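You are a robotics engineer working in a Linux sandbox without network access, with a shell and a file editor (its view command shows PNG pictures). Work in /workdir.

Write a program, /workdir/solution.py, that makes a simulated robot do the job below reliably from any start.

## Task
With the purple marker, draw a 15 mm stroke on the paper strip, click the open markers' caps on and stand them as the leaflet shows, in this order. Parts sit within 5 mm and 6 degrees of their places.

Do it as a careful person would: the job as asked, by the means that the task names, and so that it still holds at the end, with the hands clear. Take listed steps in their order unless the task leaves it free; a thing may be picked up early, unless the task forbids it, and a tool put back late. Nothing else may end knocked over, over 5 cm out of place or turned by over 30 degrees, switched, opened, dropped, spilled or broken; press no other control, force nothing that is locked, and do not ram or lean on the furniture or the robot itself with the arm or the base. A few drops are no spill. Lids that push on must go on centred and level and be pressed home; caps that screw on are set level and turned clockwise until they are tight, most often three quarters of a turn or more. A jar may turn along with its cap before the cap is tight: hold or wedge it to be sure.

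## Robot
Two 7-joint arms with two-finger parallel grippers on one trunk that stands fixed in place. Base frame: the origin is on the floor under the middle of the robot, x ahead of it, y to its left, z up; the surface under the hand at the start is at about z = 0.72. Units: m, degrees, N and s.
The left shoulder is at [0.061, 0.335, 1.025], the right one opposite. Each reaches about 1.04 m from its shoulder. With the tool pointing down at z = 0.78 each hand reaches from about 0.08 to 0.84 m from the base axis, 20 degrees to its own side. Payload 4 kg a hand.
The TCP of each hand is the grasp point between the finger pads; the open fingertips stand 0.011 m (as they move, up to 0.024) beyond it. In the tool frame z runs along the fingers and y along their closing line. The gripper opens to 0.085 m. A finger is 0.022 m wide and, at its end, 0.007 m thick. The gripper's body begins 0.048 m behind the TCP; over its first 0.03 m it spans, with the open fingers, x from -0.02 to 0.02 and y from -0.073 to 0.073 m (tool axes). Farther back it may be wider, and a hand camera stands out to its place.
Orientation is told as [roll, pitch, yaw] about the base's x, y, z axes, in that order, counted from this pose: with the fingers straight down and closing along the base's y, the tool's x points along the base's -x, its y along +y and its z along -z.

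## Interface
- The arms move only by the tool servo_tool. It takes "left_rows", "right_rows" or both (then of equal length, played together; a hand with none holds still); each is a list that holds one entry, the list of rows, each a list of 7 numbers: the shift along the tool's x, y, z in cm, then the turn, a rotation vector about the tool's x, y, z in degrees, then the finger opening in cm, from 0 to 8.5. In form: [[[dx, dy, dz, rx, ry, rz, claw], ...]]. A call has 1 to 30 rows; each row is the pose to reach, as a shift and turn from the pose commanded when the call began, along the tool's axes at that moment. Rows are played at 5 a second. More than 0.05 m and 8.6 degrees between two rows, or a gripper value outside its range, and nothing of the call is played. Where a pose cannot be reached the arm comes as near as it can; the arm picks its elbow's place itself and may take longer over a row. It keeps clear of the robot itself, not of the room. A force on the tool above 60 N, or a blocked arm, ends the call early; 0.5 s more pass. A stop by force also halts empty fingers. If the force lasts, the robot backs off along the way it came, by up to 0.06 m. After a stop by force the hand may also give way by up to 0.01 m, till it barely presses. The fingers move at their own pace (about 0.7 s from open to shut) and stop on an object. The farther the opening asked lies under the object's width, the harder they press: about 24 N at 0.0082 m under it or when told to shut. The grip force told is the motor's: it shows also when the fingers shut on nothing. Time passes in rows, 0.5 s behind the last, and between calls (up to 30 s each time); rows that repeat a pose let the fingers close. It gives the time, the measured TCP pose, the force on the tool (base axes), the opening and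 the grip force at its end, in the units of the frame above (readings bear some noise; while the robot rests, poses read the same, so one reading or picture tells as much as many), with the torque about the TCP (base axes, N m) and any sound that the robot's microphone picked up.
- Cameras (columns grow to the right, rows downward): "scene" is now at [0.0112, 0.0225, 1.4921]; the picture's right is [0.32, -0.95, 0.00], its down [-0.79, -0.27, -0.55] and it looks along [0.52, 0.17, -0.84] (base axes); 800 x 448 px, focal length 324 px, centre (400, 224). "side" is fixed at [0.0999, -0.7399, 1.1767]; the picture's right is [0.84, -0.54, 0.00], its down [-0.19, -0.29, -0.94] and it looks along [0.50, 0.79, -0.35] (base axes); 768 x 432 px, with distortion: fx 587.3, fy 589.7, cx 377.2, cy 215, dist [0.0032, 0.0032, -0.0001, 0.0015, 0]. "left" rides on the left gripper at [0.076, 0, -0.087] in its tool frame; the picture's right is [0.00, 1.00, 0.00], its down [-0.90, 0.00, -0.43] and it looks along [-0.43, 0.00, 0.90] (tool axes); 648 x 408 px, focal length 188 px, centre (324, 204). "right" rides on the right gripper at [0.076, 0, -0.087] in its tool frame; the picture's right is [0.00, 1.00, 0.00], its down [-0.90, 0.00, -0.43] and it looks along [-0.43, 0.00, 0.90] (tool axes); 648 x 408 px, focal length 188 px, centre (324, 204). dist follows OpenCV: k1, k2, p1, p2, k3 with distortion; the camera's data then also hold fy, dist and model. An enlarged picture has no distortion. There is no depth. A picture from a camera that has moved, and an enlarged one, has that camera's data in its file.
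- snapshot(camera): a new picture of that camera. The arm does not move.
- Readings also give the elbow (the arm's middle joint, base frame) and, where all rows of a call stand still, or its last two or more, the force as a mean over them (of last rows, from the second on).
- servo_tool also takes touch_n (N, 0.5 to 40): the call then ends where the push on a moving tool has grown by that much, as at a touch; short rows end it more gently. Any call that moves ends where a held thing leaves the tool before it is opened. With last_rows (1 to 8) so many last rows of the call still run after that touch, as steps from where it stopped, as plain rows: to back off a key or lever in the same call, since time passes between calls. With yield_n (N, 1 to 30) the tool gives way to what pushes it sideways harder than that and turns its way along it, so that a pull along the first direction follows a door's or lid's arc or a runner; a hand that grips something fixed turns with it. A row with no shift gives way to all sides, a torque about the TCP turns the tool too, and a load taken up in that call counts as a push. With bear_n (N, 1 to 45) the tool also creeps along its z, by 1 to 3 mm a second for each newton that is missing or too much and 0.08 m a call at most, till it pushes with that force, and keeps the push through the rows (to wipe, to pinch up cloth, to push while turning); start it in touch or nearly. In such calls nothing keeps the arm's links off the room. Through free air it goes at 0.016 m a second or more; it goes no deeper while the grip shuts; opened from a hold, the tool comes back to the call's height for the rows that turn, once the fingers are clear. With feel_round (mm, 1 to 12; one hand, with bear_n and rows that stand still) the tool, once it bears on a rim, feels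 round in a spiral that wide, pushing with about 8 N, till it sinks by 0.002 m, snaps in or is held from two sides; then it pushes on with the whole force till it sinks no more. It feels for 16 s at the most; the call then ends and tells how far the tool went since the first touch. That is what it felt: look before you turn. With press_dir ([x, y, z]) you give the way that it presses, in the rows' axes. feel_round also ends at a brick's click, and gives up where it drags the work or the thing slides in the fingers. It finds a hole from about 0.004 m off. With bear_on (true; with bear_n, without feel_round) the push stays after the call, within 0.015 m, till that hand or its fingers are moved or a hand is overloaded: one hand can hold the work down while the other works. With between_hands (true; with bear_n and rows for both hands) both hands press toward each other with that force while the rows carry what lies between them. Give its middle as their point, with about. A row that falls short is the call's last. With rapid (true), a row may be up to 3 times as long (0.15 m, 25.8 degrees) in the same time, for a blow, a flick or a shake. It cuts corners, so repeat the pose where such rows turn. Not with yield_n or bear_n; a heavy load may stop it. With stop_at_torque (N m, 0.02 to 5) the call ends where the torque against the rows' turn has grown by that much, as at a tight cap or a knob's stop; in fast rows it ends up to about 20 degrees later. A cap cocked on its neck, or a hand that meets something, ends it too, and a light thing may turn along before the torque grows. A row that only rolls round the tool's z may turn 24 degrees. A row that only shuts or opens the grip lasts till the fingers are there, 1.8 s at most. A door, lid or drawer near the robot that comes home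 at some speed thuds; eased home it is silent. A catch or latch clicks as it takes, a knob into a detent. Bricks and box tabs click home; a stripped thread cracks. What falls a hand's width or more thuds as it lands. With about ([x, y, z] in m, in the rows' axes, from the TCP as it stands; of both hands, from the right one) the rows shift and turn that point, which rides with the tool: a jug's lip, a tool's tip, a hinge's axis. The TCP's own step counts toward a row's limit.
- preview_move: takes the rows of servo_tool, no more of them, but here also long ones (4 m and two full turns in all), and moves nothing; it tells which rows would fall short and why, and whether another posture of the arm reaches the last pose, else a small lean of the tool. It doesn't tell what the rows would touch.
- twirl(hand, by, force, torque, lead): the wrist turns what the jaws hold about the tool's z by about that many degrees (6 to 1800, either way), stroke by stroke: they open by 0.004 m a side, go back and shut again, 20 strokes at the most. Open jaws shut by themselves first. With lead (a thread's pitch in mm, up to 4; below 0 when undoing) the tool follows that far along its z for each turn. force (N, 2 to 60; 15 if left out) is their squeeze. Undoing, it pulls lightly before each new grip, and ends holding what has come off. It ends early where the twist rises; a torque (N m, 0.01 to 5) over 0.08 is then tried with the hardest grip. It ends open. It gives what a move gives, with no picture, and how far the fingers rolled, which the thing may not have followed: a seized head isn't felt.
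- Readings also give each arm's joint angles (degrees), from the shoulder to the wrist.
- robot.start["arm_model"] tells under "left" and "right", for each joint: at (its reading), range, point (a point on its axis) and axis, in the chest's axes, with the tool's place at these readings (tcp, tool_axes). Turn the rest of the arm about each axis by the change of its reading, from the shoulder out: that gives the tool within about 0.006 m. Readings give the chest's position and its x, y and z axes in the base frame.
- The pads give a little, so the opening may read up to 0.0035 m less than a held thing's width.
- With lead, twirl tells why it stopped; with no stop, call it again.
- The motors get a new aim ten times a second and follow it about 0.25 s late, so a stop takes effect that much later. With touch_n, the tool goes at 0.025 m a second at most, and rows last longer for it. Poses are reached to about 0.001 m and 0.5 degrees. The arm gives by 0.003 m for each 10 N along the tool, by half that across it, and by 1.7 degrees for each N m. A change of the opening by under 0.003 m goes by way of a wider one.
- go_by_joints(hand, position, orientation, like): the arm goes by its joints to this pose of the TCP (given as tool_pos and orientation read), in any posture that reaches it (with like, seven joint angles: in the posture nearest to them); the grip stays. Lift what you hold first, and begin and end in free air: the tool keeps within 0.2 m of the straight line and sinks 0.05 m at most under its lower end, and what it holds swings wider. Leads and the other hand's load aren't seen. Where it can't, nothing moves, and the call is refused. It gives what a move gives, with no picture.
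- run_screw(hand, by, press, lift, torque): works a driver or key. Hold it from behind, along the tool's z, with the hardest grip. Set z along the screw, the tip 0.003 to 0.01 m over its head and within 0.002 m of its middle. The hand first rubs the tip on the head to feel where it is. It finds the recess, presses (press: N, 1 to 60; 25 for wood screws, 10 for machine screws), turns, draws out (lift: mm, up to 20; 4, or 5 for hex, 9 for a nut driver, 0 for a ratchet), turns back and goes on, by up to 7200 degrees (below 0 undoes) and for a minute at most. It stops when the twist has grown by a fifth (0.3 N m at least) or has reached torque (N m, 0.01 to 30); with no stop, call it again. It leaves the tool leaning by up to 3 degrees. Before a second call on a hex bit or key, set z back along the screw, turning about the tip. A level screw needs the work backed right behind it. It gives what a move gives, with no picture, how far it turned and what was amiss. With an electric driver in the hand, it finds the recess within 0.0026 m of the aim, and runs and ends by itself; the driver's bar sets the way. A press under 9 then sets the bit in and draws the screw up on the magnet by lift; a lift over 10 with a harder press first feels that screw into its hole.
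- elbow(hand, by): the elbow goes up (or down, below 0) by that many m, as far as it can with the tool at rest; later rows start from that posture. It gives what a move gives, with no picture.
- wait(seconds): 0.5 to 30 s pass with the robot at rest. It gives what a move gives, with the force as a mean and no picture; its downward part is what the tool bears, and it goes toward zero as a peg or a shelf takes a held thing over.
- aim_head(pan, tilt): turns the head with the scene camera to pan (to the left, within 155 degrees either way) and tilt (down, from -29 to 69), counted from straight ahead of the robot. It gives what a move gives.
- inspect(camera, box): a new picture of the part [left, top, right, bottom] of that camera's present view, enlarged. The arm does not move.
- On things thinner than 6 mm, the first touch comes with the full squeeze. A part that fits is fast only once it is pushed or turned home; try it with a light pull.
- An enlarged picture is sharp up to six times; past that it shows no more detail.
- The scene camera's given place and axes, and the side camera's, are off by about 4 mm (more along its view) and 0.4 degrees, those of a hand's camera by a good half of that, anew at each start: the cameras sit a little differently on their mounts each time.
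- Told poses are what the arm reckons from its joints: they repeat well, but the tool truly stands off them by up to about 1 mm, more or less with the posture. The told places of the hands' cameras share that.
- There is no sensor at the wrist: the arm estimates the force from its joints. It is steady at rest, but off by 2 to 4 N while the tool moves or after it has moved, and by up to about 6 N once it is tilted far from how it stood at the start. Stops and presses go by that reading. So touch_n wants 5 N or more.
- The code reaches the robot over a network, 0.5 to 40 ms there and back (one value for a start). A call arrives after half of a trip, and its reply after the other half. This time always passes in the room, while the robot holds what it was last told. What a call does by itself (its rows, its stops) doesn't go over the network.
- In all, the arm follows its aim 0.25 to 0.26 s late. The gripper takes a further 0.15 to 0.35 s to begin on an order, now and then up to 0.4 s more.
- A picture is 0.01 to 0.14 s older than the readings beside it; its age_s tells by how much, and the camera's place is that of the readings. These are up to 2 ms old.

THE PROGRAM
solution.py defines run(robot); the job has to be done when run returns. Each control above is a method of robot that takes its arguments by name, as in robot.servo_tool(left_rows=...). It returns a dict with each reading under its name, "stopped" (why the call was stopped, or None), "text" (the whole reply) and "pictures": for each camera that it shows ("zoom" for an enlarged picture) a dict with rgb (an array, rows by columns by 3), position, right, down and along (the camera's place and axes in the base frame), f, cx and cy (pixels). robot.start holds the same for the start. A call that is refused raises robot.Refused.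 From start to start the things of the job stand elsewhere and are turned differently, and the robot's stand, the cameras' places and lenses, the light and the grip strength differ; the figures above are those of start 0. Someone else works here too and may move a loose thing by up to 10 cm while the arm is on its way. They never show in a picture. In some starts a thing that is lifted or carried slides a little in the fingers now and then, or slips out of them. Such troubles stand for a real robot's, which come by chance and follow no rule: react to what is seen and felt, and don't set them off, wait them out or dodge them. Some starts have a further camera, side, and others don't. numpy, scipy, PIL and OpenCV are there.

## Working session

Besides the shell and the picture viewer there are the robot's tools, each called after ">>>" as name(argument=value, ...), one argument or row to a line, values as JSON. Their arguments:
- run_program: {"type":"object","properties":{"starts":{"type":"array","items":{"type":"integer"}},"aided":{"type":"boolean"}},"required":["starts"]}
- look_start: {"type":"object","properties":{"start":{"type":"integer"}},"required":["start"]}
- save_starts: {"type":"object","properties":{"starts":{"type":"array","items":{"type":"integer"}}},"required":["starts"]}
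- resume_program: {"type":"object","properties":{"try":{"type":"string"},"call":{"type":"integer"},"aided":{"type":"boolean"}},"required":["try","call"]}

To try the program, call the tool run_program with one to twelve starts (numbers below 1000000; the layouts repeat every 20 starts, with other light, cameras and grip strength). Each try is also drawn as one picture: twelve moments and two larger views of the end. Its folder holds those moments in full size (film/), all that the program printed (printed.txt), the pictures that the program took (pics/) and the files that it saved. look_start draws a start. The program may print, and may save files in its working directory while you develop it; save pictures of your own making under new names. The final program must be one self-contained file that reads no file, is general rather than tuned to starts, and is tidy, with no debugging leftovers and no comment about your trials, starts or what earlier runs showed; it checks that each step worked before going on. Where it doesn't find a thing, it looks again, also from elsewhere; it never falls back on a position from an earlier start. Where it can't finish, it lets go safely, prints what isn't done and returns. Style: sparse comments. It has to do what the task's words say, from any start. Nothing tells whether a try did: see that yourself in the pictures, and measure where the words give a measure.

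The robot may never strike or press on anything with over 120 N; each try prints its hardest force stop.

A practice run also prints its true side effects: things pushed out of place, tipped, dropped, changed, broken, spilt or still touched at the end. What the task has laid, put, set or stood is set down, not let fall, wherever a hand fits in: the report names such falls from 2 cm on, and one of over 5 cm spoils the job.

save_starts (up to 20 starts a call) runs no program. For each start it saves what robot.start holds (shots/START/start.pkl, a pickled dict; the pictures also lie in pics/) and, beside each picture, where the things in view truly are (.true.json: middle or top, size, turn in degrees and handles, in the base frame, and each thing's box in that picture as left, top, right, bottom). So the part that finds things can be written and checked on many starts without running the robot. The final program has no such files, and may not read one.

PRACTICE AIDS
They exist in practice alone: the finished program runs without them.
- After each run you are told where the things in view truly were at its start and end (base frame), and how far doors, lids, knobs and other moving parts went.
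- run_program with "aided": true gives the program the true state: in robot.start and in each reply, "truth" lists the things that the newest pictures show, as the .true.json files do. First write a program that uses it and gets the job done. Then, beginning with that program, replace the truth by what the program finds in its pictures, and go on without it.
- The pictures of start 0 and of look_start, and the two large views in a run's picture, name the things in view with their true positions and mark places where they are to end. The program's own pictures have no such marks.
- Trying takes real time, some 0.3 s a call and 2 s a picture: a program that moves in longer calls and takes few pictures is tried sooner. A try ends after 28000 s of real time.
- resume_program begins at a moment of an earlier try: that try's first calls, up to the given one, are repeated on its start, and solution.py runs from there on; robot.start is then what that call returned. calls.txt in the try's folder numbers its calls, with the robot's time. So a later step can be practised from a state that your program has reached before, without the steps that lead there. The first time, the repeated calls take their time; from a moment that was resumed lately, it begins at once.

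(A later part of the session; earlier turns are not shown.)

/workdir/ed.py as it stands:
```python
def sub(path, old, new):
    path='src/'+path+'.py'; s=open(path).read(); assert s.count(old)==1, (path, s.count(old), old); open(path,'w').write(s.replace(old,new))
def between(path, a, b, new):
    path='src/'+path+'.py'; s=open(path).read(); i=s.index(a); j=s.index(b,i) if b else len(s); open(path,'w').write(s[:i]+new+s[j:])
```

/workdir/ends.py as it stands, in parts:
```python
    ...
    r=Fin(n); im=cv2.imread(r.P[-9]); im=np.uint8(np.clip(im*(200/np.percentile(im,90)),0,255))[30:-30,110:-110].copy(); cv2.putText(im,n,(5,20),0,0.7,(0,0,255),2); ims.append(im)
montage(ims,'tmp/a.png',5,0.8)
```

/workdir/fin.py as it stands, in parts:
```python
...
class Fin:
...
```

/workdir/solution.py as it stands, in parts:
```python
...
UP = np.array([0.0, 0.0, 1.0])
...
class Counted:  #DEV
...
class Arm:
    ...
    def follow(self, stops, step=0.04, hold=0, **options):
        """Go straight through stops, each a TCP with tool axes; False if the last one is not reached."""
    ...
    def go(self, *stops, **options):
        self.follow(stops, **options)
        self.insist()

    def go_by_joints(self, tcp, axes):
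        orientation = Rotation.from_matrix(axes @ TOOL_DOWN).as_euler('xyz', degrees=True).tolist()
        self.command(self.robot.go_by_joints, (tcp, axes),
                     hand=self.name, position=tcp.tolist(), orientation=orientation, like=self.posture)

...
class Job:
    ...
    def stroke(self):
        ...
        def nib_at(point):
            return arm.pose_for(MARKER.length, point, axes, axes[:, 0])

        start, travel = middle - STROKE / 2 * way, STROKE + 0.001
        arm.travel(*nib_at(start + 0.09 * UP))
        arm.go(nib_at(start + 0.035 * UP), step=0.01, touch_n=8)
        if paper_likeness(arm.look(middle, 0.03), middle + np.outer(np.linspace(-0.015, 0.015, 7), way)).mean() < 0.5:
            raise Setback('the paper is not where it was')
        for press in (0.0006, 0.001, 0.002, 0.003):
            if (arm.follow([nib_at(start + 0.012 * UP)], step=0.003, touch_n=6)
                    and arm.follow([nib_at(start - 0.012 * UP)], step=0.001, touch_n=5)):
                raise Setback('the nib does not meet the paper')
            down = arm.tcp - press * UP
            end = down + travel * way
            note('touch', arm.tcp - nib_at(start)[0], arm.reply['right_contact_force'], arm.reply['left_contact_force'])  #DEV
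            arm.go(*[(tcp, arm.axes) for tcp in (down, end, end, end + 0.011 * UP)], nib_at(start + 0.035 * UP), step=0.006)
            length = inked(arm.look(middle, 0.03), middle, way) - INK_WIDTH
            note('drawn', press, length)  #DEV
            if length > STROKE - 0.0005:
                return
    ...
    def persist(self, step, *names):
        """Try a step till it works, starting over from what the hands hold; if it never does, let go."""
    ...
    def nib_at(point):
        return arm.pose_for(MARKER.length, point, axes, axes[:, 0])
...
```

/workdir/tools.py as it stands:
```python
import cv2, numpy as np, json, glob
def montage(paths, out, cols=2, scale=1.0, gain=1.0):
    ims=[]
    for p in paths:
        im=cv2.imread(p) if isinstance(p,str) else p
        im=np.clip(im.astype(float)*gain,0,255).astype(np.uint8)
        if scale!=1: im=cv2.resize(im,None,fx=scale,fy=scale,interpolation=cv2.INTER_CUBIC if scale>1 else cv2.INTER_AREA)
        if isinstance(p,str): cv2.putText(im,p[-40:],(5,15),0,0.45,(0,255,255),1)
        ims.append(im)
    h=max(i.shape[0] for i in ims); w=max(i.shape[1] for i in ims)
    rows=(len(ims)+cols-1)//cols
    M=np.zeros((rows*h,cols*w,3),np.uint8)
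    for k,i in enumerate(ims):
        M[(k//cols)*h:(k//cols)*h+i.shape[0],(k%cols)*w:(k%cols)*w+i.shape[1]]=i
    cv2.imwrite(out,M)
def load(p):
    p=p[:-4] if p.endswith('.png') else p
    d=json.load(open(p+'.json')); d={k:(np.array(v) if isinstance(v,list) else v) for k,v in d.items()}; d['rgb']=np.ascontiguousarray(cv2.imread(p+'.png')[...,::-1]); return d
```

```bash
cd /workdir && python3 strip.py >/dev/null; for d in runs/039_start{421365,470127,739029,204716,432779,210080,952448}; do echo == $d; grep -E "F0|STEP" $d/log.txt | cut -d' ' -f2- | cut -c1-120; done
```

```text
== runs/039_start421365
F0 [-2.5 -0.2 -2.6]
STEP 9.5 [0.7, 0.5, 0.6] [0.22, -0.34, -0.13] [ 0.7 -0.1  9.4] 38
STEP 9.0 [0.8, 0.3, 0.5] [0.21, -0.29, -0.09] [ 0.8 -0.1  9.6] 37.7
STEP 8.5 [0.7, -0.9, 1.3] [0.05, -0.34, -0.02] [ 0.7 -0.4  8.5] 38.4
STEP 8.0 [-0.1, -1.0, 1.0] [0.19, -0.39, -0.2] [ 0.3 -0.2  7.4] 37.8
STEP 7.5 [0.2, -0.4, 0.8] [0.15, -0.32, -0.17] [ 0.4 -0.2  7.5] 37.9
STEP 7.0 [1.3, -1.5, 1.1] [0.25, -0.2, -0.1] [ 0.6 -0.2  6.4] 37.8
STEP 6.5 [1.4, -1.7, 1.9] [0.22, -0.18, -0.06] [ 0.6 -0.1  6.6] 37.8
STEP 6.0 [0.3, -0.6, 0.9] [0.17, -0.37, -0.27] [ 0.2 -0.3  5.7] 38.3
STEP 5.5 [1.5, -0.1, -0.2] [0.24, -0.15, -0.03] [ 0.4 -0.1  4.7] 37.8
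STEP 5.0 [1.1, -0.4, -0.1] [0.25, -0.12, -0.01] [ 0.4 -0.1  4.8] 38
STEP 4.5 [0.1, -0.7, 0.8] [0.21, -0.28, -0.11] [ 1.2 -0.1  3.9] 37.5
STEP 4.0 [0.0, 0.1, 0.8] [0.1, -0.3, -0.17] [ 1.2 -0.1  4. ] 38
STEP 3.5 [0.3, 0.3, 1.0] [0.16, -0.24, -0.13] [1.1 0.  3. ] 37.6
STEP 3.0 [-0.4, 1.0, 2.0] [-0.11, -0.5, -0.2] [0.9 0.1 1.9] 37.4
STEP 2.5 [-0.1, 0.8, 1.9] [-0.09, -0.47, -0.16] [0.9 0.1 2. ] 37.6
STEP 2.0 [0.2, 0.3, 0.4] [0.1, -0.45, -0.22] [0.7 0.2 1. ] 38
STEP 1.5 [0.2, 0.9, 0.1] [0.14, -0.41, -0.29] [0.7 0.2 1.1] 38.2
STEP 1.0 [1.0, -0.2, 0.3] [0.07, -0.18, -0.06] [0.8 0.  0.1] 37.9
STEP 0.5 [1.0, -0.1, 1.7] [0.03, -0.28, -0.1] [ 0.7  0.2 -0.8] 37.7
STEP -0.0 [0.4, -0.2, 1.5] [0.05, -0.32, -0.2] [ 0.7  0.2 -0.8] 38
STEP -0.5 [0.8, -0.1, 3.2] [0.01, -0.27, -0.17] [ 0.8  0.4 -1. ] 38
STEP -1.0 [1.3, 0.4, 3.8] [0.0, -0.22, -0.11] [ 0.7  0.4 -1. ] 38
STEP -1.5 [0.8, 0.3, 4.4] [0.21, -0.28, -0.08] [ 0.7  0.3 -1.1] 38
STEP -2.0 [0.6, 0.6, 4.3] [0.2, -0.29, -0.1] [ 0.7  0.2 -1.1] 37.7
STEP -2.5 [-0.2, -1.4, 4.8] [0.17, -0.36, -0.18] [ 0.8  0.4 -1.2] 37.5
STEP -3.0 [0.5, 0.2, 5.4] [0.15, -0.19, -0.3] [ 0.6  0.3 -1.2] 37.2
STEP -3.5 [-0.1, -0.2, 5.7] [0.26, -0.24, -0.29] [ 0.7  0.4 -1.3] 37.8
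STEP -4.0 [0.2, 0.1, 6.2] [0.18, -0.24, -0.28] [ 0.7  0.4 -1.3] 37.8
STEP -4.5 [0.6, 0.3, 7.7] [0.02, -0.11, -0.25] [ 0.4  0.3 -1.3] 37.8
== runs/039_start470127
F0 [-1.4  1.7  0.2]
STEP 9.5 [0.0, -0.4, -0.3] [-0.13, -0.18, -0.12] [-0.  -0.1  9.4] 27.7
STEP 9.0 [-0.3, -0.5, -0.2] [-0.13, -0.19, -0.14] [ 0.1 -0.1  9.6] 27.7
STEP 8.5 [-0.4, -0.7, -0.3] [-0.11, -0.23, -0.17] [-0.2 -0.1  8.5] 27.4
STEP 8.0 [-0.4, -0.7, -0.3] [-0.09, -0.23, -0.18] [-0.1 -0.1  8.7] 27.6
STEP 7.5 [0.0, -0.5, -0.5] [-0.12, -0.18, -0.15] [-0.1 -0.3  7.7] 28.1
STEP 7.0 [-0.1, 0.0, 0.0] [-0.17, -0.23, -0.15] [-0.5 -0.2  6.6] 27.7
STEP 6.5 [0.0, 0.0, -0.1] [-0.16, -0.19, -0.17] [-0.5 -0.2  6.8] 28.1
STEP 6.0 [0.1, -0.1, 0.0] [-0.14, -0.2, -0.12] [-0.3 -0.2  5.7] 27.4
STEP 5.5 [0.6, -0.1, 0.3] [-0.2, -0.12, -0.03] [0.2 0.  4.8] 27.6
STEP 5.0 [0.7, -0.1, 0.3] [-0.18, -0.1, -0.01] [0.3 0.  5.1] 27.7
STEP 4.5 [0.4, -0.6, 0.2] [-0.14, -0.18, -0.06] [ 0.3 -0.7  3.9] 28.5
STEP 4.0 [0.4, -1.0, 0.4] [-0.08, -0.13, -0.01] [ 0.4 -0.9  3.2] 28.3
STEP 3.5 [0.4, -0.8, 0.3] [-0.08, -0.14, 0.0] [ 0.4 -0.9  3.2] 27.9
STEP 3.0 [0.4, -1.2, -0.1] [-0.1, -0.18, 0.0] [ 0.1 -0.8  2.3] 27.5
STEP 2.5 [0.5, -1.2, 0.2] [-0.08, -0.18, -0.03] [ 0.2 -0.7  2.4] 27.3
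STEP 2.0 [0.9, -0.5, 0.2] [-0.15, -0.06, 0.07] [-0.  -0.8  1.3] 27.3
STEP 1.5 [1.4, -0.5, 0.5] [-0.18, -0.05, 0.15] [-0.  -0.6  0.2] 28.1
STEP 1.0 [1.3, -0.6, 0.2] [-0.13, -0.06, 0.13] [-0.  -0.6  0.3] 27.8
STEP 0.5 [1.4, 0.2, 2.0] [-0.24, -0.07, 0.13] [-0.  -0.4 -0. ] 28.1
STEP -0.0 [1.3, -0.2, 2.8] [-0.23, -0.07, 0.11] [-0.  -0.4 -0. ] 28.3
STEP -0.5 [1.1, -0.4, 4.0] [-0.3, -0.05, 0.1] [-0.  -0.3 -0.1] 28.3
STEP -1.0 [1.3, -0.3, 4.0] [-0.29, -0.06, 0.11] [ 0.1 -0.3 -0.2] 27.3
STEP -1.5 [0.8, -0.8, 5.5] [-0.37, -0.01, 0.07] [ 0.1 -0.2 -0.3] 27.3
STEP -2.0 [1.0, -0.5, 5.0] [-0.36, -0.03, 0.09] [ 0.1 -0.2 -0.3] 27.4
STEP -2.5 [0.5, -0.8, 6.2] [-0.42, 0.0, 0.07] [ 0.2 -0.1 -0.2] 28.1
STEP -3.0 [0.5, -0.8, 6.3] [-0.42, 0.0, 0.11] [ 0.2 -0.1 -0.3] 27.8
STEP -3.5 [0.5, -0.5, 7.1] [-0.45, 0.01, 0.09] [ 0.3  0.4 -1. ] 27.4
== runs/039_start739029
F0 [-0.8  0.  -1.9]
STEP 9.5 [0.2, -0.3, 0.4] [0.27, -0.33, -0.13] [-0.2 -0.3 10.1] 33.6
STEP 9.0 [0.9, -0.7, 0.4] [0.29, -0.28, -0.03] [-0.4 -0.5  9.1] 34
STEP 8.5 [1.3, -0.4, 0.7] [0.24, -0.25, -0.06] [-0.6 -0.5  8.4] 34
STEP 8.0 [1.5, -0.2, 0.8] [0.2, -0.23, -0.07] [-0.6 -0.4  8.5] 34
STEP 7.5 [1.6, -0.5, 0.9] [0.19, -0.23, -0.02] [-0.8 -0.4  7.2] 33.8
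STEP 7.0 [1.3, -0.5, 1.1] [0.17, -0.26, -0.05] [-0.8 -0.3  7.3] 34
STEP 6.5 [1.9, -0.3, 0.5] [0.16, -0.2, 0.04] [-0.8 -0.6  6.3] 34
STEP 6.0 [0.4, -1.4, 0.7] [0.25, -0.32, -0.08] [ 0.1 -0.4  5.5] 33.9
STEP 5.5 [0.8, -1.7, 0.6] [0.29, -0.3, -0.04] [ 0.1 -0.4  5.6] 33.4
STEP 5.0 [0.8, 0.0, 1.2] [0.08, -0.3, -0.09] [ 0.1 -0.4  4.4] 34.4
STEP 4.5 [0.7, -0.2, 1.1] [0.09, -0.31, -0.09] [ 0.1 -0.4  4.5] 33.6
STEP 4.0 [0.6, -0.5, 0.8] [0.14, -0.3, -0.16] [ 0.  -0.4  3.5] 33.5
STEP 3.5 [0.6, 0.0, -0.1] [0.15, -0.32, -0.17] [-0.2 -0.4  2.6] 33.2
STEP 3.0 [0.9, -0.2, 0.0] [0.14, -0.31, -0.13] [-0.1 -0.4  2.7] 33.5
STEP 2.5 [1.1, 0.0, 0.1] [0.12, -0.29, -0.1] [-0.1 -0.4  1.8] 33.8
STEP 2.0 [1.2, 0.3, 0.0] [0.11, -0.26, -0.08] [-0.1 -0.4  1.9] 34
STEP 1.5 [1.8, -1.1, 0.9] [0.19, -0.17, 0.0] [-0.2 -0.3  1. ] 33.9
STEP 1.0 [1.4, -1.3, 1.8] [0.15, -0.17, -0.02] [-0.5 -0.4 -0. ] 34.2
STEP 0.5 [1.3, 0.1, 1.6] [0.09, -0.17, -0.1] [-0.4 -0.2 -0.4] 33.5
STEP -0.0 [1.7, 0.0, 1.8] [0.09, -0.12, -0.06] [-0.4 -0.4 -0.4] 34.1
STEP -0.5 [1.3, 0.6, 2.9] [0.1, -0.19, -0.11] [-0.4 -0.2 -0.5] 33.9
STEP -1.0 [1.6, 0.8, 3.3] [0.1, -0.18, -0.08] [-0.4 -0.2 -0.5] 33.6
STEP -1.5 [0.9, 0.6, 5.1] [-0.03, -0.16, -0.12] [-0.3 -0.1 -0.6] 33.9
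STEP -2.0 [0.8, 0.7, 4.9] [-0.04, -0.16, -0.13] [-0.3 -0.1 -0.6] 33.8
STEP -2.5 [0.7, 0.8, 6.1] [-0.13, -0.09, -0.13] [-0.3 -0.  -0.7] 33.6
STEP -3.0 [0.7, 0.6, 5.9] [-0.12, -0.08, -0.09] [-0.3 -0.  -0.7] 34.2
STEP -3.5 [-0.1, 0.7, 6.1] [-0.14, -0.11, -0.13] [-0.1  0.2 -0.9] 33.8
STEP -4.0 [0.1, 0.8, 6.2] [-0.16, -0.09, -0.13] [-0.1  0.2 -1. ] 33.6
STEP -4.5 [-0.1, 1.2, 6.6] [-0.15, -0.13, -0.15] [-0.1  0.6 -1.8] 33.7
STEP -5.0 [0.4, 0.6, 7.1] [-0.11, -0.07, -0.09] [-0.1  0.7 -1.9] 33.4
== runs/039_start204716
F0 [0.1 0.7 1.9]
STEP 9.5 [-0.7, 0.7, -0.4] [-0.36, -0.07, -0.34] [-0.4 -0.3  9.6] 37.7
STEP 9.0 [-0.4, 0.9, -0.6] [-0.38, -0.05, -0.33] [-0.4 -0.3  9.6] 37.6
STEP 8.5 [-0.6, 1.6, -0.2] [-0.48, -0.08, -0.39] [-0.4 -0.4  8.5] 37.9
STEP 8.0 [-0.9, 1.5, 0.0] [-0.49, -0.1, -0.4] [-0.4 -0.4  8.6] 37.9
STEP 7.5 [-0.6, 0.9, -0.9] [-0.37, -0.08, -0.35] [-0.6 -0.4  7.4] 37.4
STEP 7.0 [-0.5, 0.7, 0.1] [-0.45, -0.06, -0.33] [-0.7 -0.3  6.7] 37.8
STEP 6.5 [-0.5, 0.4, 0.0] [-0.41, -0.05, -0.33] [-0.7 -0.2  6.8] 37.4
STEP 6.0 [-1.0, 0.0, -0.1] [-0.35, -0.12, -0.38] [-0.9 -0.2  5.8] 37.8
STEP 5.5 [-1.5, -0.4, 0.0] [-0.34, -0.17, -0.44] [-0.9 -0.2  6. ] 37.3
STEP 5.0 [-1.0, 0.4, -0.2] [-0.37, -0.12, -0.38] [-1.  -0.3  5. ] 37.6
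STEP 4.5 [-0.7, 0.4, 1.2] [-0.46, -0.04, -0.32] [-1.1 -0.5  3.7] 37.5
STEP 4.0 [-0.5, 0.3, 1.2] [-0.44, -0.03, -0.3] [-1.1 -0.5  3.9] 37.9
STEP 3.5 [-1.0, 0.1, 1.3] [-0.44, -0.07, -0.34] [-1.1 -0.3  2.7] 37.3
STEP 3.0 [-0.7, 0.1, 1.2] [-0.43, -0.04, -0.31] [-1.1 -0.3  2.9] 37.6
STEP 2.5 [-1.0, 0.3, 0.8] [-0.41, -0.07, -0.38] [-0.7 -0.4  2.2] 37
STEP 2.0 [-1.1, 0.3, 0.9] [-0.42, -0.09, -0.38] [-0.7 -0.3  2.1] 37.6
STEP 1.5 [-0.5, 0.8, 2.2] [-0.4, -0.01, -0.35] [-0.7 -0.1  2. ] 37.8
STEP 1.0 [-0.6, 1.3, 3.3] [-0.35, 0.0, -0.37] [-0.8 -0.3  2. ] 37.6
STEP 0.5 [-0.6, 1.1, 3.3] [-0.34, 0.01, -0.36] [-0.8 -0.3  1.9] 37.4
STEP -0.0 [-0.9, -0.2, 5.1] [-0.46, 0.06, -0.33] [-0.7 -0.1  1.8] 37.9
STEP -0.5 [-1.0, -0.1, 5.1] [-0.47, 0.05, -0.34] [-0.7 -0.1  1.8] 37.7
STEP -1.0 [-1.8, 0.4, 6.4] [-0.51, 0.03, -0.41] [-0.7 -0.2  1.7] 38
STEP -1.5 [-1.8, 0.2, 6.3] [-0.48, 0.03, -0.41] [-0.6 -0.2  1.7] 37.5
STEP -2.0 [-1.9, 0.1, 6.9] [-0.49, 0.05, -0.41] [-0.5  0.1  1.2] 37.6
STEP -2.5 [-1.9, -0.2, 7.7] [-0.48, 0.03, -0.4] [-0.4  0.3  1. ] 38.3
== runs/039_start432779
F0 [ -900. -1100.  1300.]
STEP 9.5 [-0.5, -0.5, -0.3] [0.15, -0.07, -0.14] [-0.3  0.3  9.1] 21.5
STEP 9.0 [-0.1, -0.5, -0.4] [0.15, -0.03, -0.12] [-0.2  0.4  9.2] 20.9
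STEP 8.5 [-0.2, 0.0, -0.4] [0.1, -0.03, -0.16] [-0.2  0.3  8.2] 21.2
STEP 8.0 [0.1, -0.1, 0.0] [0.09, -0.02, -0.14] [-0.3  0.3  7.3] 21.1
STEP 7.5 [-0.1, -0.3, -0.3] [0.14, -0.03, -0.17] [-0.3  0.4  7.4] 20.6
STEP 7.0 [-0.6, 0.2, -0.6] [0.14, -0.08, -0.18] [-0.4  0.2  6.4] 20.4
STEP 6.5 [-0.3, 0.3, -0.5] [0.11, -0.06, -0.15] [-0.3  0.1  6.5] 20.6
STEP 6.0 [0.0, 1.0, -0.7] [0.05, -0.04, -0.12] [-0.6  0.4  5.5] 20.5
STEP 5.5 [0.8, 0.4, -1.8] [0.15, -0.01, 0.0] [-0.   0.4  4.4] 20.8
STEP 5.0 [0.9, 0.1, -1.7] [0.19, -0.02, 0.02] [-0.   0.3  4.5] 20.5
STEP 4.5 [1.0, -0.7, -1.1] [0.23, 0.02, 0.05] [-0.2  0.8  3.7] 20.5
STEP 4.0 [1.0, -0.5, -0.8] [0.17, 0.02, 0.04] [-0.2  0.8  3.8] 20.8
STEP 3.5 [0.6, -0.8, -0.4] [0.17, 0.0, 0.0] [-0.2  0.5  2.8] 20.6
STEP 3.0 [1.0, 0.0, 0.4] [0.15, 0.02, 0.03] [-0.3  0.6  2.4] 20.9
STEP 2.5 [1.2, 0.1, 0.9] [0.15, 0.03, 0.05] [-0.3  0.6  2.4] 21.1
STEP 2.0 [1.2, 0.0, 1.7] [0.16, 0.01, 0.03] [-0.3  0.6  2.3] 20.9
STEP 1.5 [1.0, 0.1, 3.1] [0.04, 0.04, 0.02] [-0.5  0.8  2.3] 20.7
STEP 1.0 [1.2, 0.1, 3.0] [0.05, 0.07, 0.03] [-0.5  0.8  2.3] 20.8
STEP 0.5 [0.6, -0.7, 4.5] [0.04, 0.08, -0.01] [-0.4  0.9  2.2] 20.8
STEP -0.0 [0.6, -0.9, 4.5] [0.07, 0.06, -0.02] [-0.4  0.9  2.2] 21
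STEP -0.5 [0.5, -0.7, 5.3] [0.01, 0.07, -0.03] [-0.2  1.3  1.5] 21
STEP -1.0 [-0.1, -0.5, 5.3] [0.11, 0.0, -0.05] [-0.2  1.3  1.5] 20.6
STEP -1.5 [-0.2, -0.5, 5.1] [0.11, -0.03, -0.06] [-0.2  1.3  1.5] 21.2
STEP -2.0 [0.0, -0.2, 5.8] [0.08, -0.01, -0.05] [-0.1  1.7  1. ] 20.7
STEP -2.5 [0.5, -0.5, 5.2] [0.14, 0.04, 0.0] [-0.   2.2  0.7] 20.9
STEP -3.0 [0.5, 0.0, 5.6] [0.13, 0.02, -0.01] [-0.   2.2  0.6] 21.1
STEP -3.5 [0.5, 1.2, 5.5] [0.01, 0.0, -0.04] [ 0.3  2.6 -0.3] 21
STEP -4.0 [0.5, 0.8, 6.2] [0.03, 0.02, -0.05] [ 0.3  2.9 -0.7] 20.2
STEP -4.5 [0.4, 0.8, 6.2] [0.05, 0.0, -0.06] [ 0.3  2.9 -0.7] 21
STEP -5.0 [1.3, 1.2, 6.2] [0.12, 0.08, 0.03] [ 0.3  3.4 -0.9] 21.2
STEP -5.5 [0.7, 1.6, 6.9] [0.05, 0.04, -0.03] [ 0.5  3.5 -1.3] 20.8
STEP -6.0 [1.0, 1.9, 7.1] [0.05, 0.1, -0.04] [ 0.3  3.7 -1.8] 20.8
== runs/039_start210080
F0 [ 2.2 -1.5  2.6]
STEP 9.5 [-0.6, 0.2, 0.5] [-0.19, 0.17, -0.05] [-0.9  0.1  9.7] 28.6
STEP 9.0 [-0.5, 1.2, -0.4] [-0.19, 0.24, -0.07] [-0.9  0.2  8.6] 28.8
STEP 8.5 [-0.4, 1.9, -0.5] [-0.23, 0.25, -0.08] [-0.8  0.2  8.7] 28.5
STEP 8.0 [-0.7, 1.7, -1.7] [-0.03, 0.27, -0.17] [-0.8  0.4  7.8] 28.7
STEP 7.5 [-1.0, 1.7, -0.8] [-0.22, 0.29, -0.23] [-1.1  0.1  6.6] 28.8
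STEP 7.0 [-1.1, 1.6, -1.0] [-0.2, 0.26, -0.23] [-1.1  0.1  6.7] 29.2
STEP 6.5 [-0.9, 1.7, -1.0] [-0.28, 0.29, -0.2] [-1.3  0.2  5.7] 29.1
STEP 6.0 [-0.9, 1.3, -0.7] [-0.29, 0.3, -0.19] [-1.3  0.3  5.9] 28.6
STEP 5.5 [-1.0, 1.5, 0.7] [-0.43, 0.34, -0.15] [-1.4  0.2  4.6] 28.7
STEP 5.0 [-0.9, 0.4, -0.5] [-0.25, 0.36, -0.1] [-1.5  0.1  3.9] 29.2
STEP 4.5 [-0.9, 0.3, -0.5] [-0.26, 0.37, -0.11] [-1.4  0.1  4. ] 29
STEP 4.0 [0.4, 0.5, -0.4] [-0.26, 0.47, 0.05] [-0.6  0.4  2.9] 28.9
STEP 3.5 [0.7, 1.1, -0.6] [-0.25, 0.53, 0.07] [-0.5  0.4  3. ] 29.2
STEP 3.0 [0.0, 0.2, 0.6] [-0.21, 0.43, 0.04] [-0.6  0.3  2.1] 28.6
STEP 2.5 [0.7, 2.1, 0.2] [-0.34, 0.46, 0.12] [-0.6  0.4  0.7] 29
STEP 2.0 [0.5, 2.1, 0.2] [-0.38, 0.46, 0.1] [-0.6  0.4  0.8] 28.8
STEP 1.5 [0.7, 1.8, 0.9] [-0.31, 0.41, 0.14] [-0.6  0.5  0.3] 29
STEP 1.0 [0.9, 2.0, 1.0] [-0.29, 0.45, 0.14] [-0.6  0.4  0.2] 29
STEP 0.5 [0.9, 2.1, 2.1] [-0.31, 0.44, 0.15] [-0.7  0.5  0.2] 28.9
STEP -0.0 [0.2, 1.1, 2.7] [-0.24, 0.42, 0.1] [-0.6  0.7  0.3] 29.1
STEP -0.5 [0.2, 0.8, 2.8] [-0.22, 0.41, 0.11] [-0.6  0.7  0.3] 28.7
STEP -1.0 [0.1, 0.6, 4.6] [-0.36, 0.49, 0.14] [-0.6  0.8  0.1] 28.8
STEP -1.5 [0.1, 0.5, 4.8] [-0.37, 0.49, 0.15] [-0.6  0.9  0.1] 28.9
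STEP -2.0 [-0.4, 0.5, 4.5] [-0.18, 0.47, 0.15] [-0.5  0.9 -0.1] 28.8
STEP -2.5 [-0.4, 0.4, 4.4] [-0.15, 0.44, 0.13] [-0.5  0.9 -0.1] 28.3
STEP -3.0 [0.4, 1.4, 5.3] [-0.24, 0.38, 0.18] [-0.4  1.1 -0.4] 28.4
STEP -3.5 [0.2, 1.4, 5.3] [-0.22, 0.36, 0.17] [-0.4  1.1 -0.4] 28.9
STEP -4.0 [0.6, 2.2, 5.3] [-0.3, 0.37, 0.16] [-0.4  1.7 -1.1] 28.6
STEP -4.5 [0.4, 2.3, 5.3] [-0.31, 0.36, 0.13] [-0.5  1.7 -1.1] 29.2
STEP -5.0 [0.5, 2.9, 5.8] [-0.36, 0.33, 0.08] [-0.5  2.3 -1.7] 28.4
STEP -5.5 [-0.3, 3.3, 7.1] [-0.43, 0.29, -0.02] [-0.4  2.3 -1.9] 28.6
== runs/039_start952448
F0 [ 600. 1300.  400.]
STEP 9.5 [0.5, 1.2, -3.1] [0.0, 0.16, 0.04] [-0.2 -0.2  9.2] 37.5
STEP 9.0 [0.0, 0.7, -3.6] [0.06, 0.09, 0.0] [-0.1 -0.2  9.3] 37.8
STEP 8.5 [1.5, -0.2, -3.0] [0.07, 0.26, 0.18] [-0.4 -0.3  8.4] 38
STEP 8.0 [1.3, 2.0, -1.8] [-0.23, 0.28, 0.15] [-0.4 -0.2  7.5] 37.8
STEP 7.5 [1.3, 1.5, -1.1] [-0.28, 0.28, 0.18] [-0.4 -0.1  7.6] 37.5
STEP 7.0 [1.9, 1.0, -1.6] [-0.13, 0.34, 0.15] [ 0.1 -0.1  6.5] 37.8
STEP 6.5 [2.1, 1.0, -1.4] [-0.16, 0.41, 0.17] [ 0.2 -0.1  6.5] 38.1
STEP 6.0 [3.1, 0.9, -1.5] [-0.13, 0.46, 0.32] [-0.   0.4  5.6] 38.1
STEP 5.5 [2.1, -0.6, -1.5] [0.0, 0.35, 0.22] [-0.3  0.3  4.5] 37.7
STEP 5.0 [1.5, -0.8, -2.0] [0.07, 0.29, 0.15] [-0.3  0.3  4.7] 38.1
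STEP 4.5 [1.7, -1.0, -2.2] [0.08, 0.29, 0.18] [-0.3  0.4  3.4] 37.7
STEP 4.0 [1.7, -0.8, -2.3] [0.08, 0.32, 0.14] [-0.3  0.4  3.6] 37.8
STEP 3.5 [0.4, 0.3, -1.7] [-0.08, 0.22, -0.01] [-0.4  0.3  2.7] 37.7
STEP 3.0 [1.4, 1.8, -1.2] [-0.31, 0.34, 0.08] [-0.5  0.3  1.7] 37.7
STEP 2.5 [0.9, 1.7, -1.1] [-0.31, 0.31, 0.02] [-0.4  0.3  1.8] 38.1
STEP 2.0 [0.2, 0.9, -0.4] [-0.31, 0.21, -0.02] [0.4 0.4 1. ] 37.9
STEP 1.5 [0.8, 1.1, 0.2] [-0.28, 0.18, 0.03] [0.5 0.6 0.8] 38.5
STEP 1.0 [1.1, 1.2, 0.5] [-0.22, 0.18, 0.05] [0.4 0.6 0.8] 38.2
STEP 0.5 [1.0, 2.1, 1.5] [-0.21, 0.22, 0.05] [0.4 0.5 0.8] 38.1
STEP -0.0 [1.1, 2.1, 1.5] [-0.21, 0.23, 0.04] [0.4 0.5 0.8] 37.7
STEP -0.5 [0.3, 1.9, 2.3] [-0.23, 0.19, 0.0] [0.4 0.5 0.7] 38.1
STEP -1.0 [0.4, 2.0, 2.2] [-0.24, 0.22, 0.0] [0.4 0.5 0.7] 37.8
STEP -1.5 [1.1, 1.5, 2.9] [-0.21, 0.37, 0.09] [0.5 0.6 0.6] 37.9
STEP -2.0 [1.1, 1.4, 2.8] [-0.2, 0.36, 0.1] [0.5 0.6 0.5] 38
STEP -2.5 [0.4, 1.2, 5.1] [-0.36, 0.38, 0.06] [0.5 0.6 0.7] 37.8
STEP -3.0 [0.5, 1.3, 4.9] [-0.34, 0.36, 0.07] [0.5 0.6 0.7] 38.2
STEP -3.5 [0.5, 1.4, 7.0] [-0.51, 0.28, 0.0] [0.4 0.7 0.6] 37.9
STEP -4.0 [0.9, 1.3, 7.0] [-0.47, 0.32, 0.07] [0.4 0.7 0.6] 38.1
STEP -4.5 [0.0, 2.5, 5.9] [-0.41, 0.32, 0.03] [ 0.7  1.5 -0.5] 37.2
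STEP -5.0 [-0.2, 2.9, 6.1] [-0.47, 0.3, 0.0] [ 0.7  1.5 -0.5] 37.9
STEP -5.5 [1.4, 3.2, 7.1] [-0.6, 0.37, 0.12] [ 0.5  2.1 -1. ] 37.2
```

```bash
cd /workdir && python3 - <<'E'
from fin import *
ims=[]
for n in ['039_start421365','039_start470127','039_start739029','039_start204716','039_start432779','039_start210080','039_start952448','038_start736684','038_start100286']:
    r=Fin(n); p=r.P[-1] if n.startswith('039') else r.P[13]
    im=cv2.imread(p); cv2.putText(im,n,(5,20),0,0.7,(0,0,255),2); ims.append(im)
montage(ims,'tmp/a.png',3,0.85)
E
```

```text
(no output)
```

View /workdir/tmp/a.png

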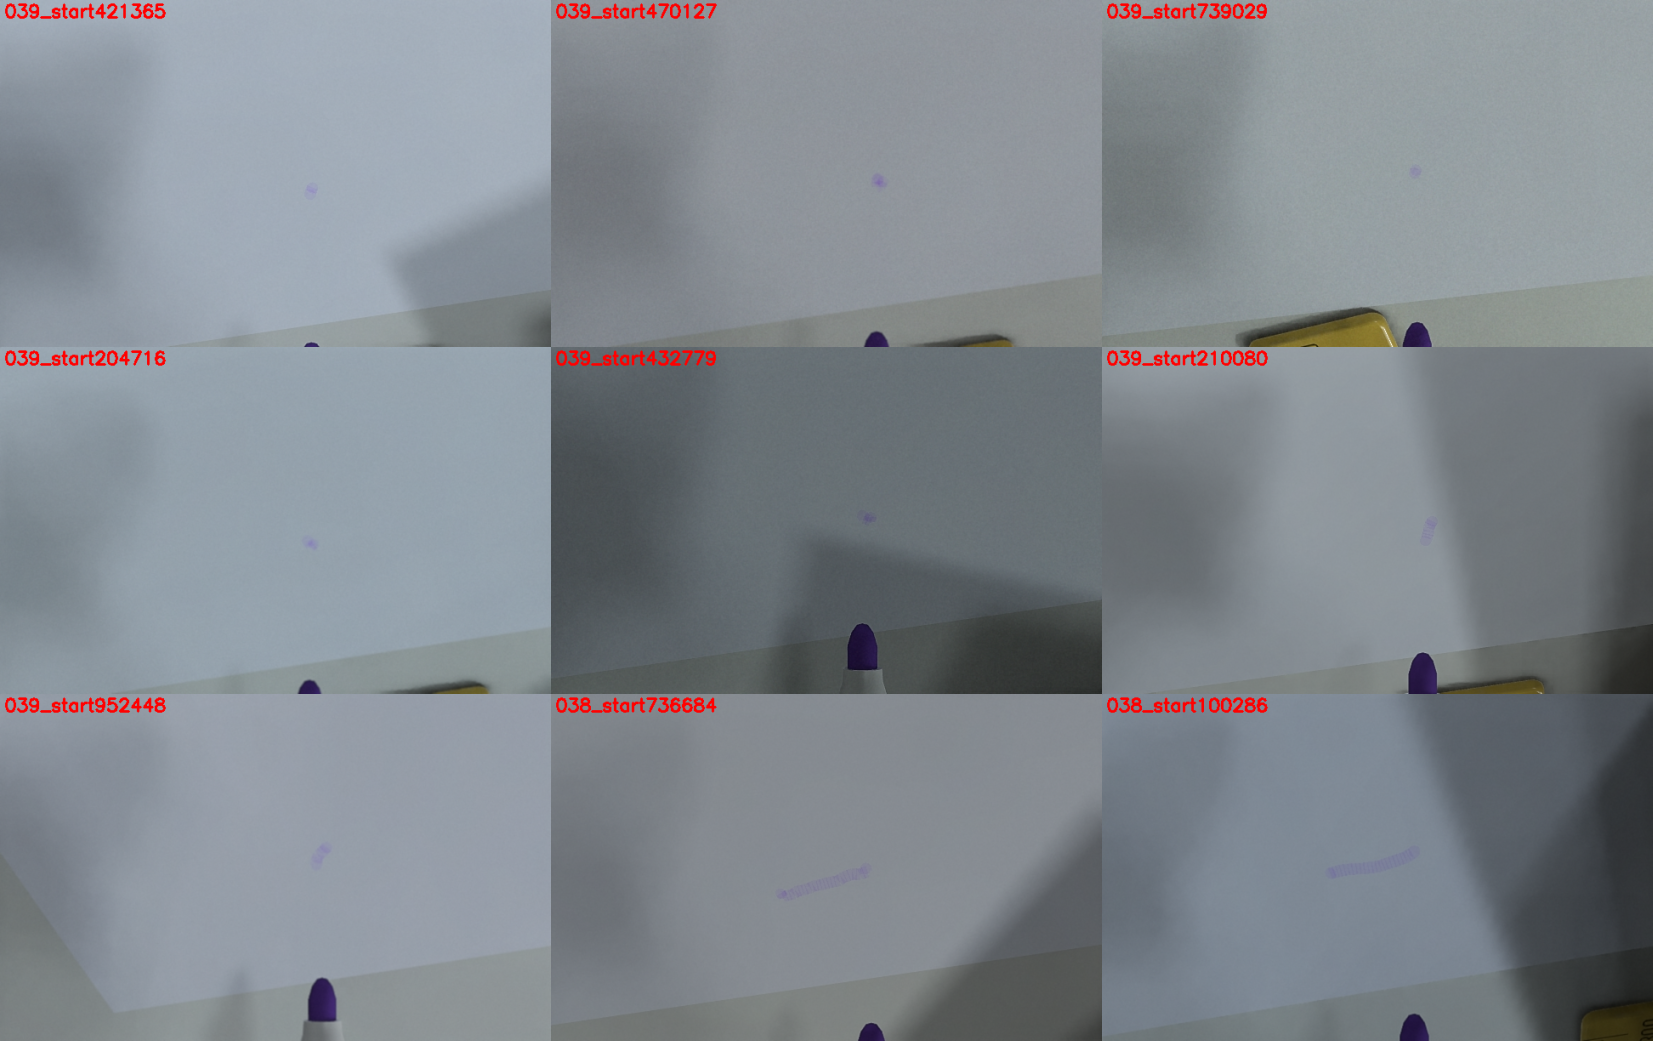

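```bash
cd /workdir && cp -r src keep/src_038 && python3 - <<'E'
from ed import *
sub('f_arm', """    def go_by_joints(self, tcp, axes):
""", '''    def feel_down(self, reach):
        """Sink in small steps till the tool lags behind them, which shows a light touch better than the force does."""
        step, lags = 0.0005, []
        for sunk in np.arange(0, reach, step):
            self.go((self.tcp - step * UP, self.axes), hold=2)
            lags.append(self.reply[self.name + '_tool_pos'][2] + sunk)
            if lags[-1] > min(lags) + 0.002:
                return True
        return False

    def go_by_joints(self, tcp, axes):
''')
sub('g_job', """        for press in (0.0006, 0.001, 0.002, 0.003):
            if (arm.follow([nib_at(start + 0.012 * UP)], step=0.003, touch_n=6)
                    and arm.follow([nib_at(start - 0.012 * UP)], step=0.001, touch_n=5)):
""", """        for press in (0, 0.001, 0.002, 0.003):
            if arm.follow([nib_at(start + 0.012 * UP)], step=0.003, touch_n=6) and not arm.feel_down(0.024):
""")
E
cat > probe3.py <<'E'

def run(robot):
    robot = Counted(robot)
    job = Job(robot)
    all(job.persist(step) for step in (job.left.prepare, job.right.prepare, job.read_dots, job.draw))
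E
cat src/*.py probe3.py > solution.py
```

```text
(no output)
```

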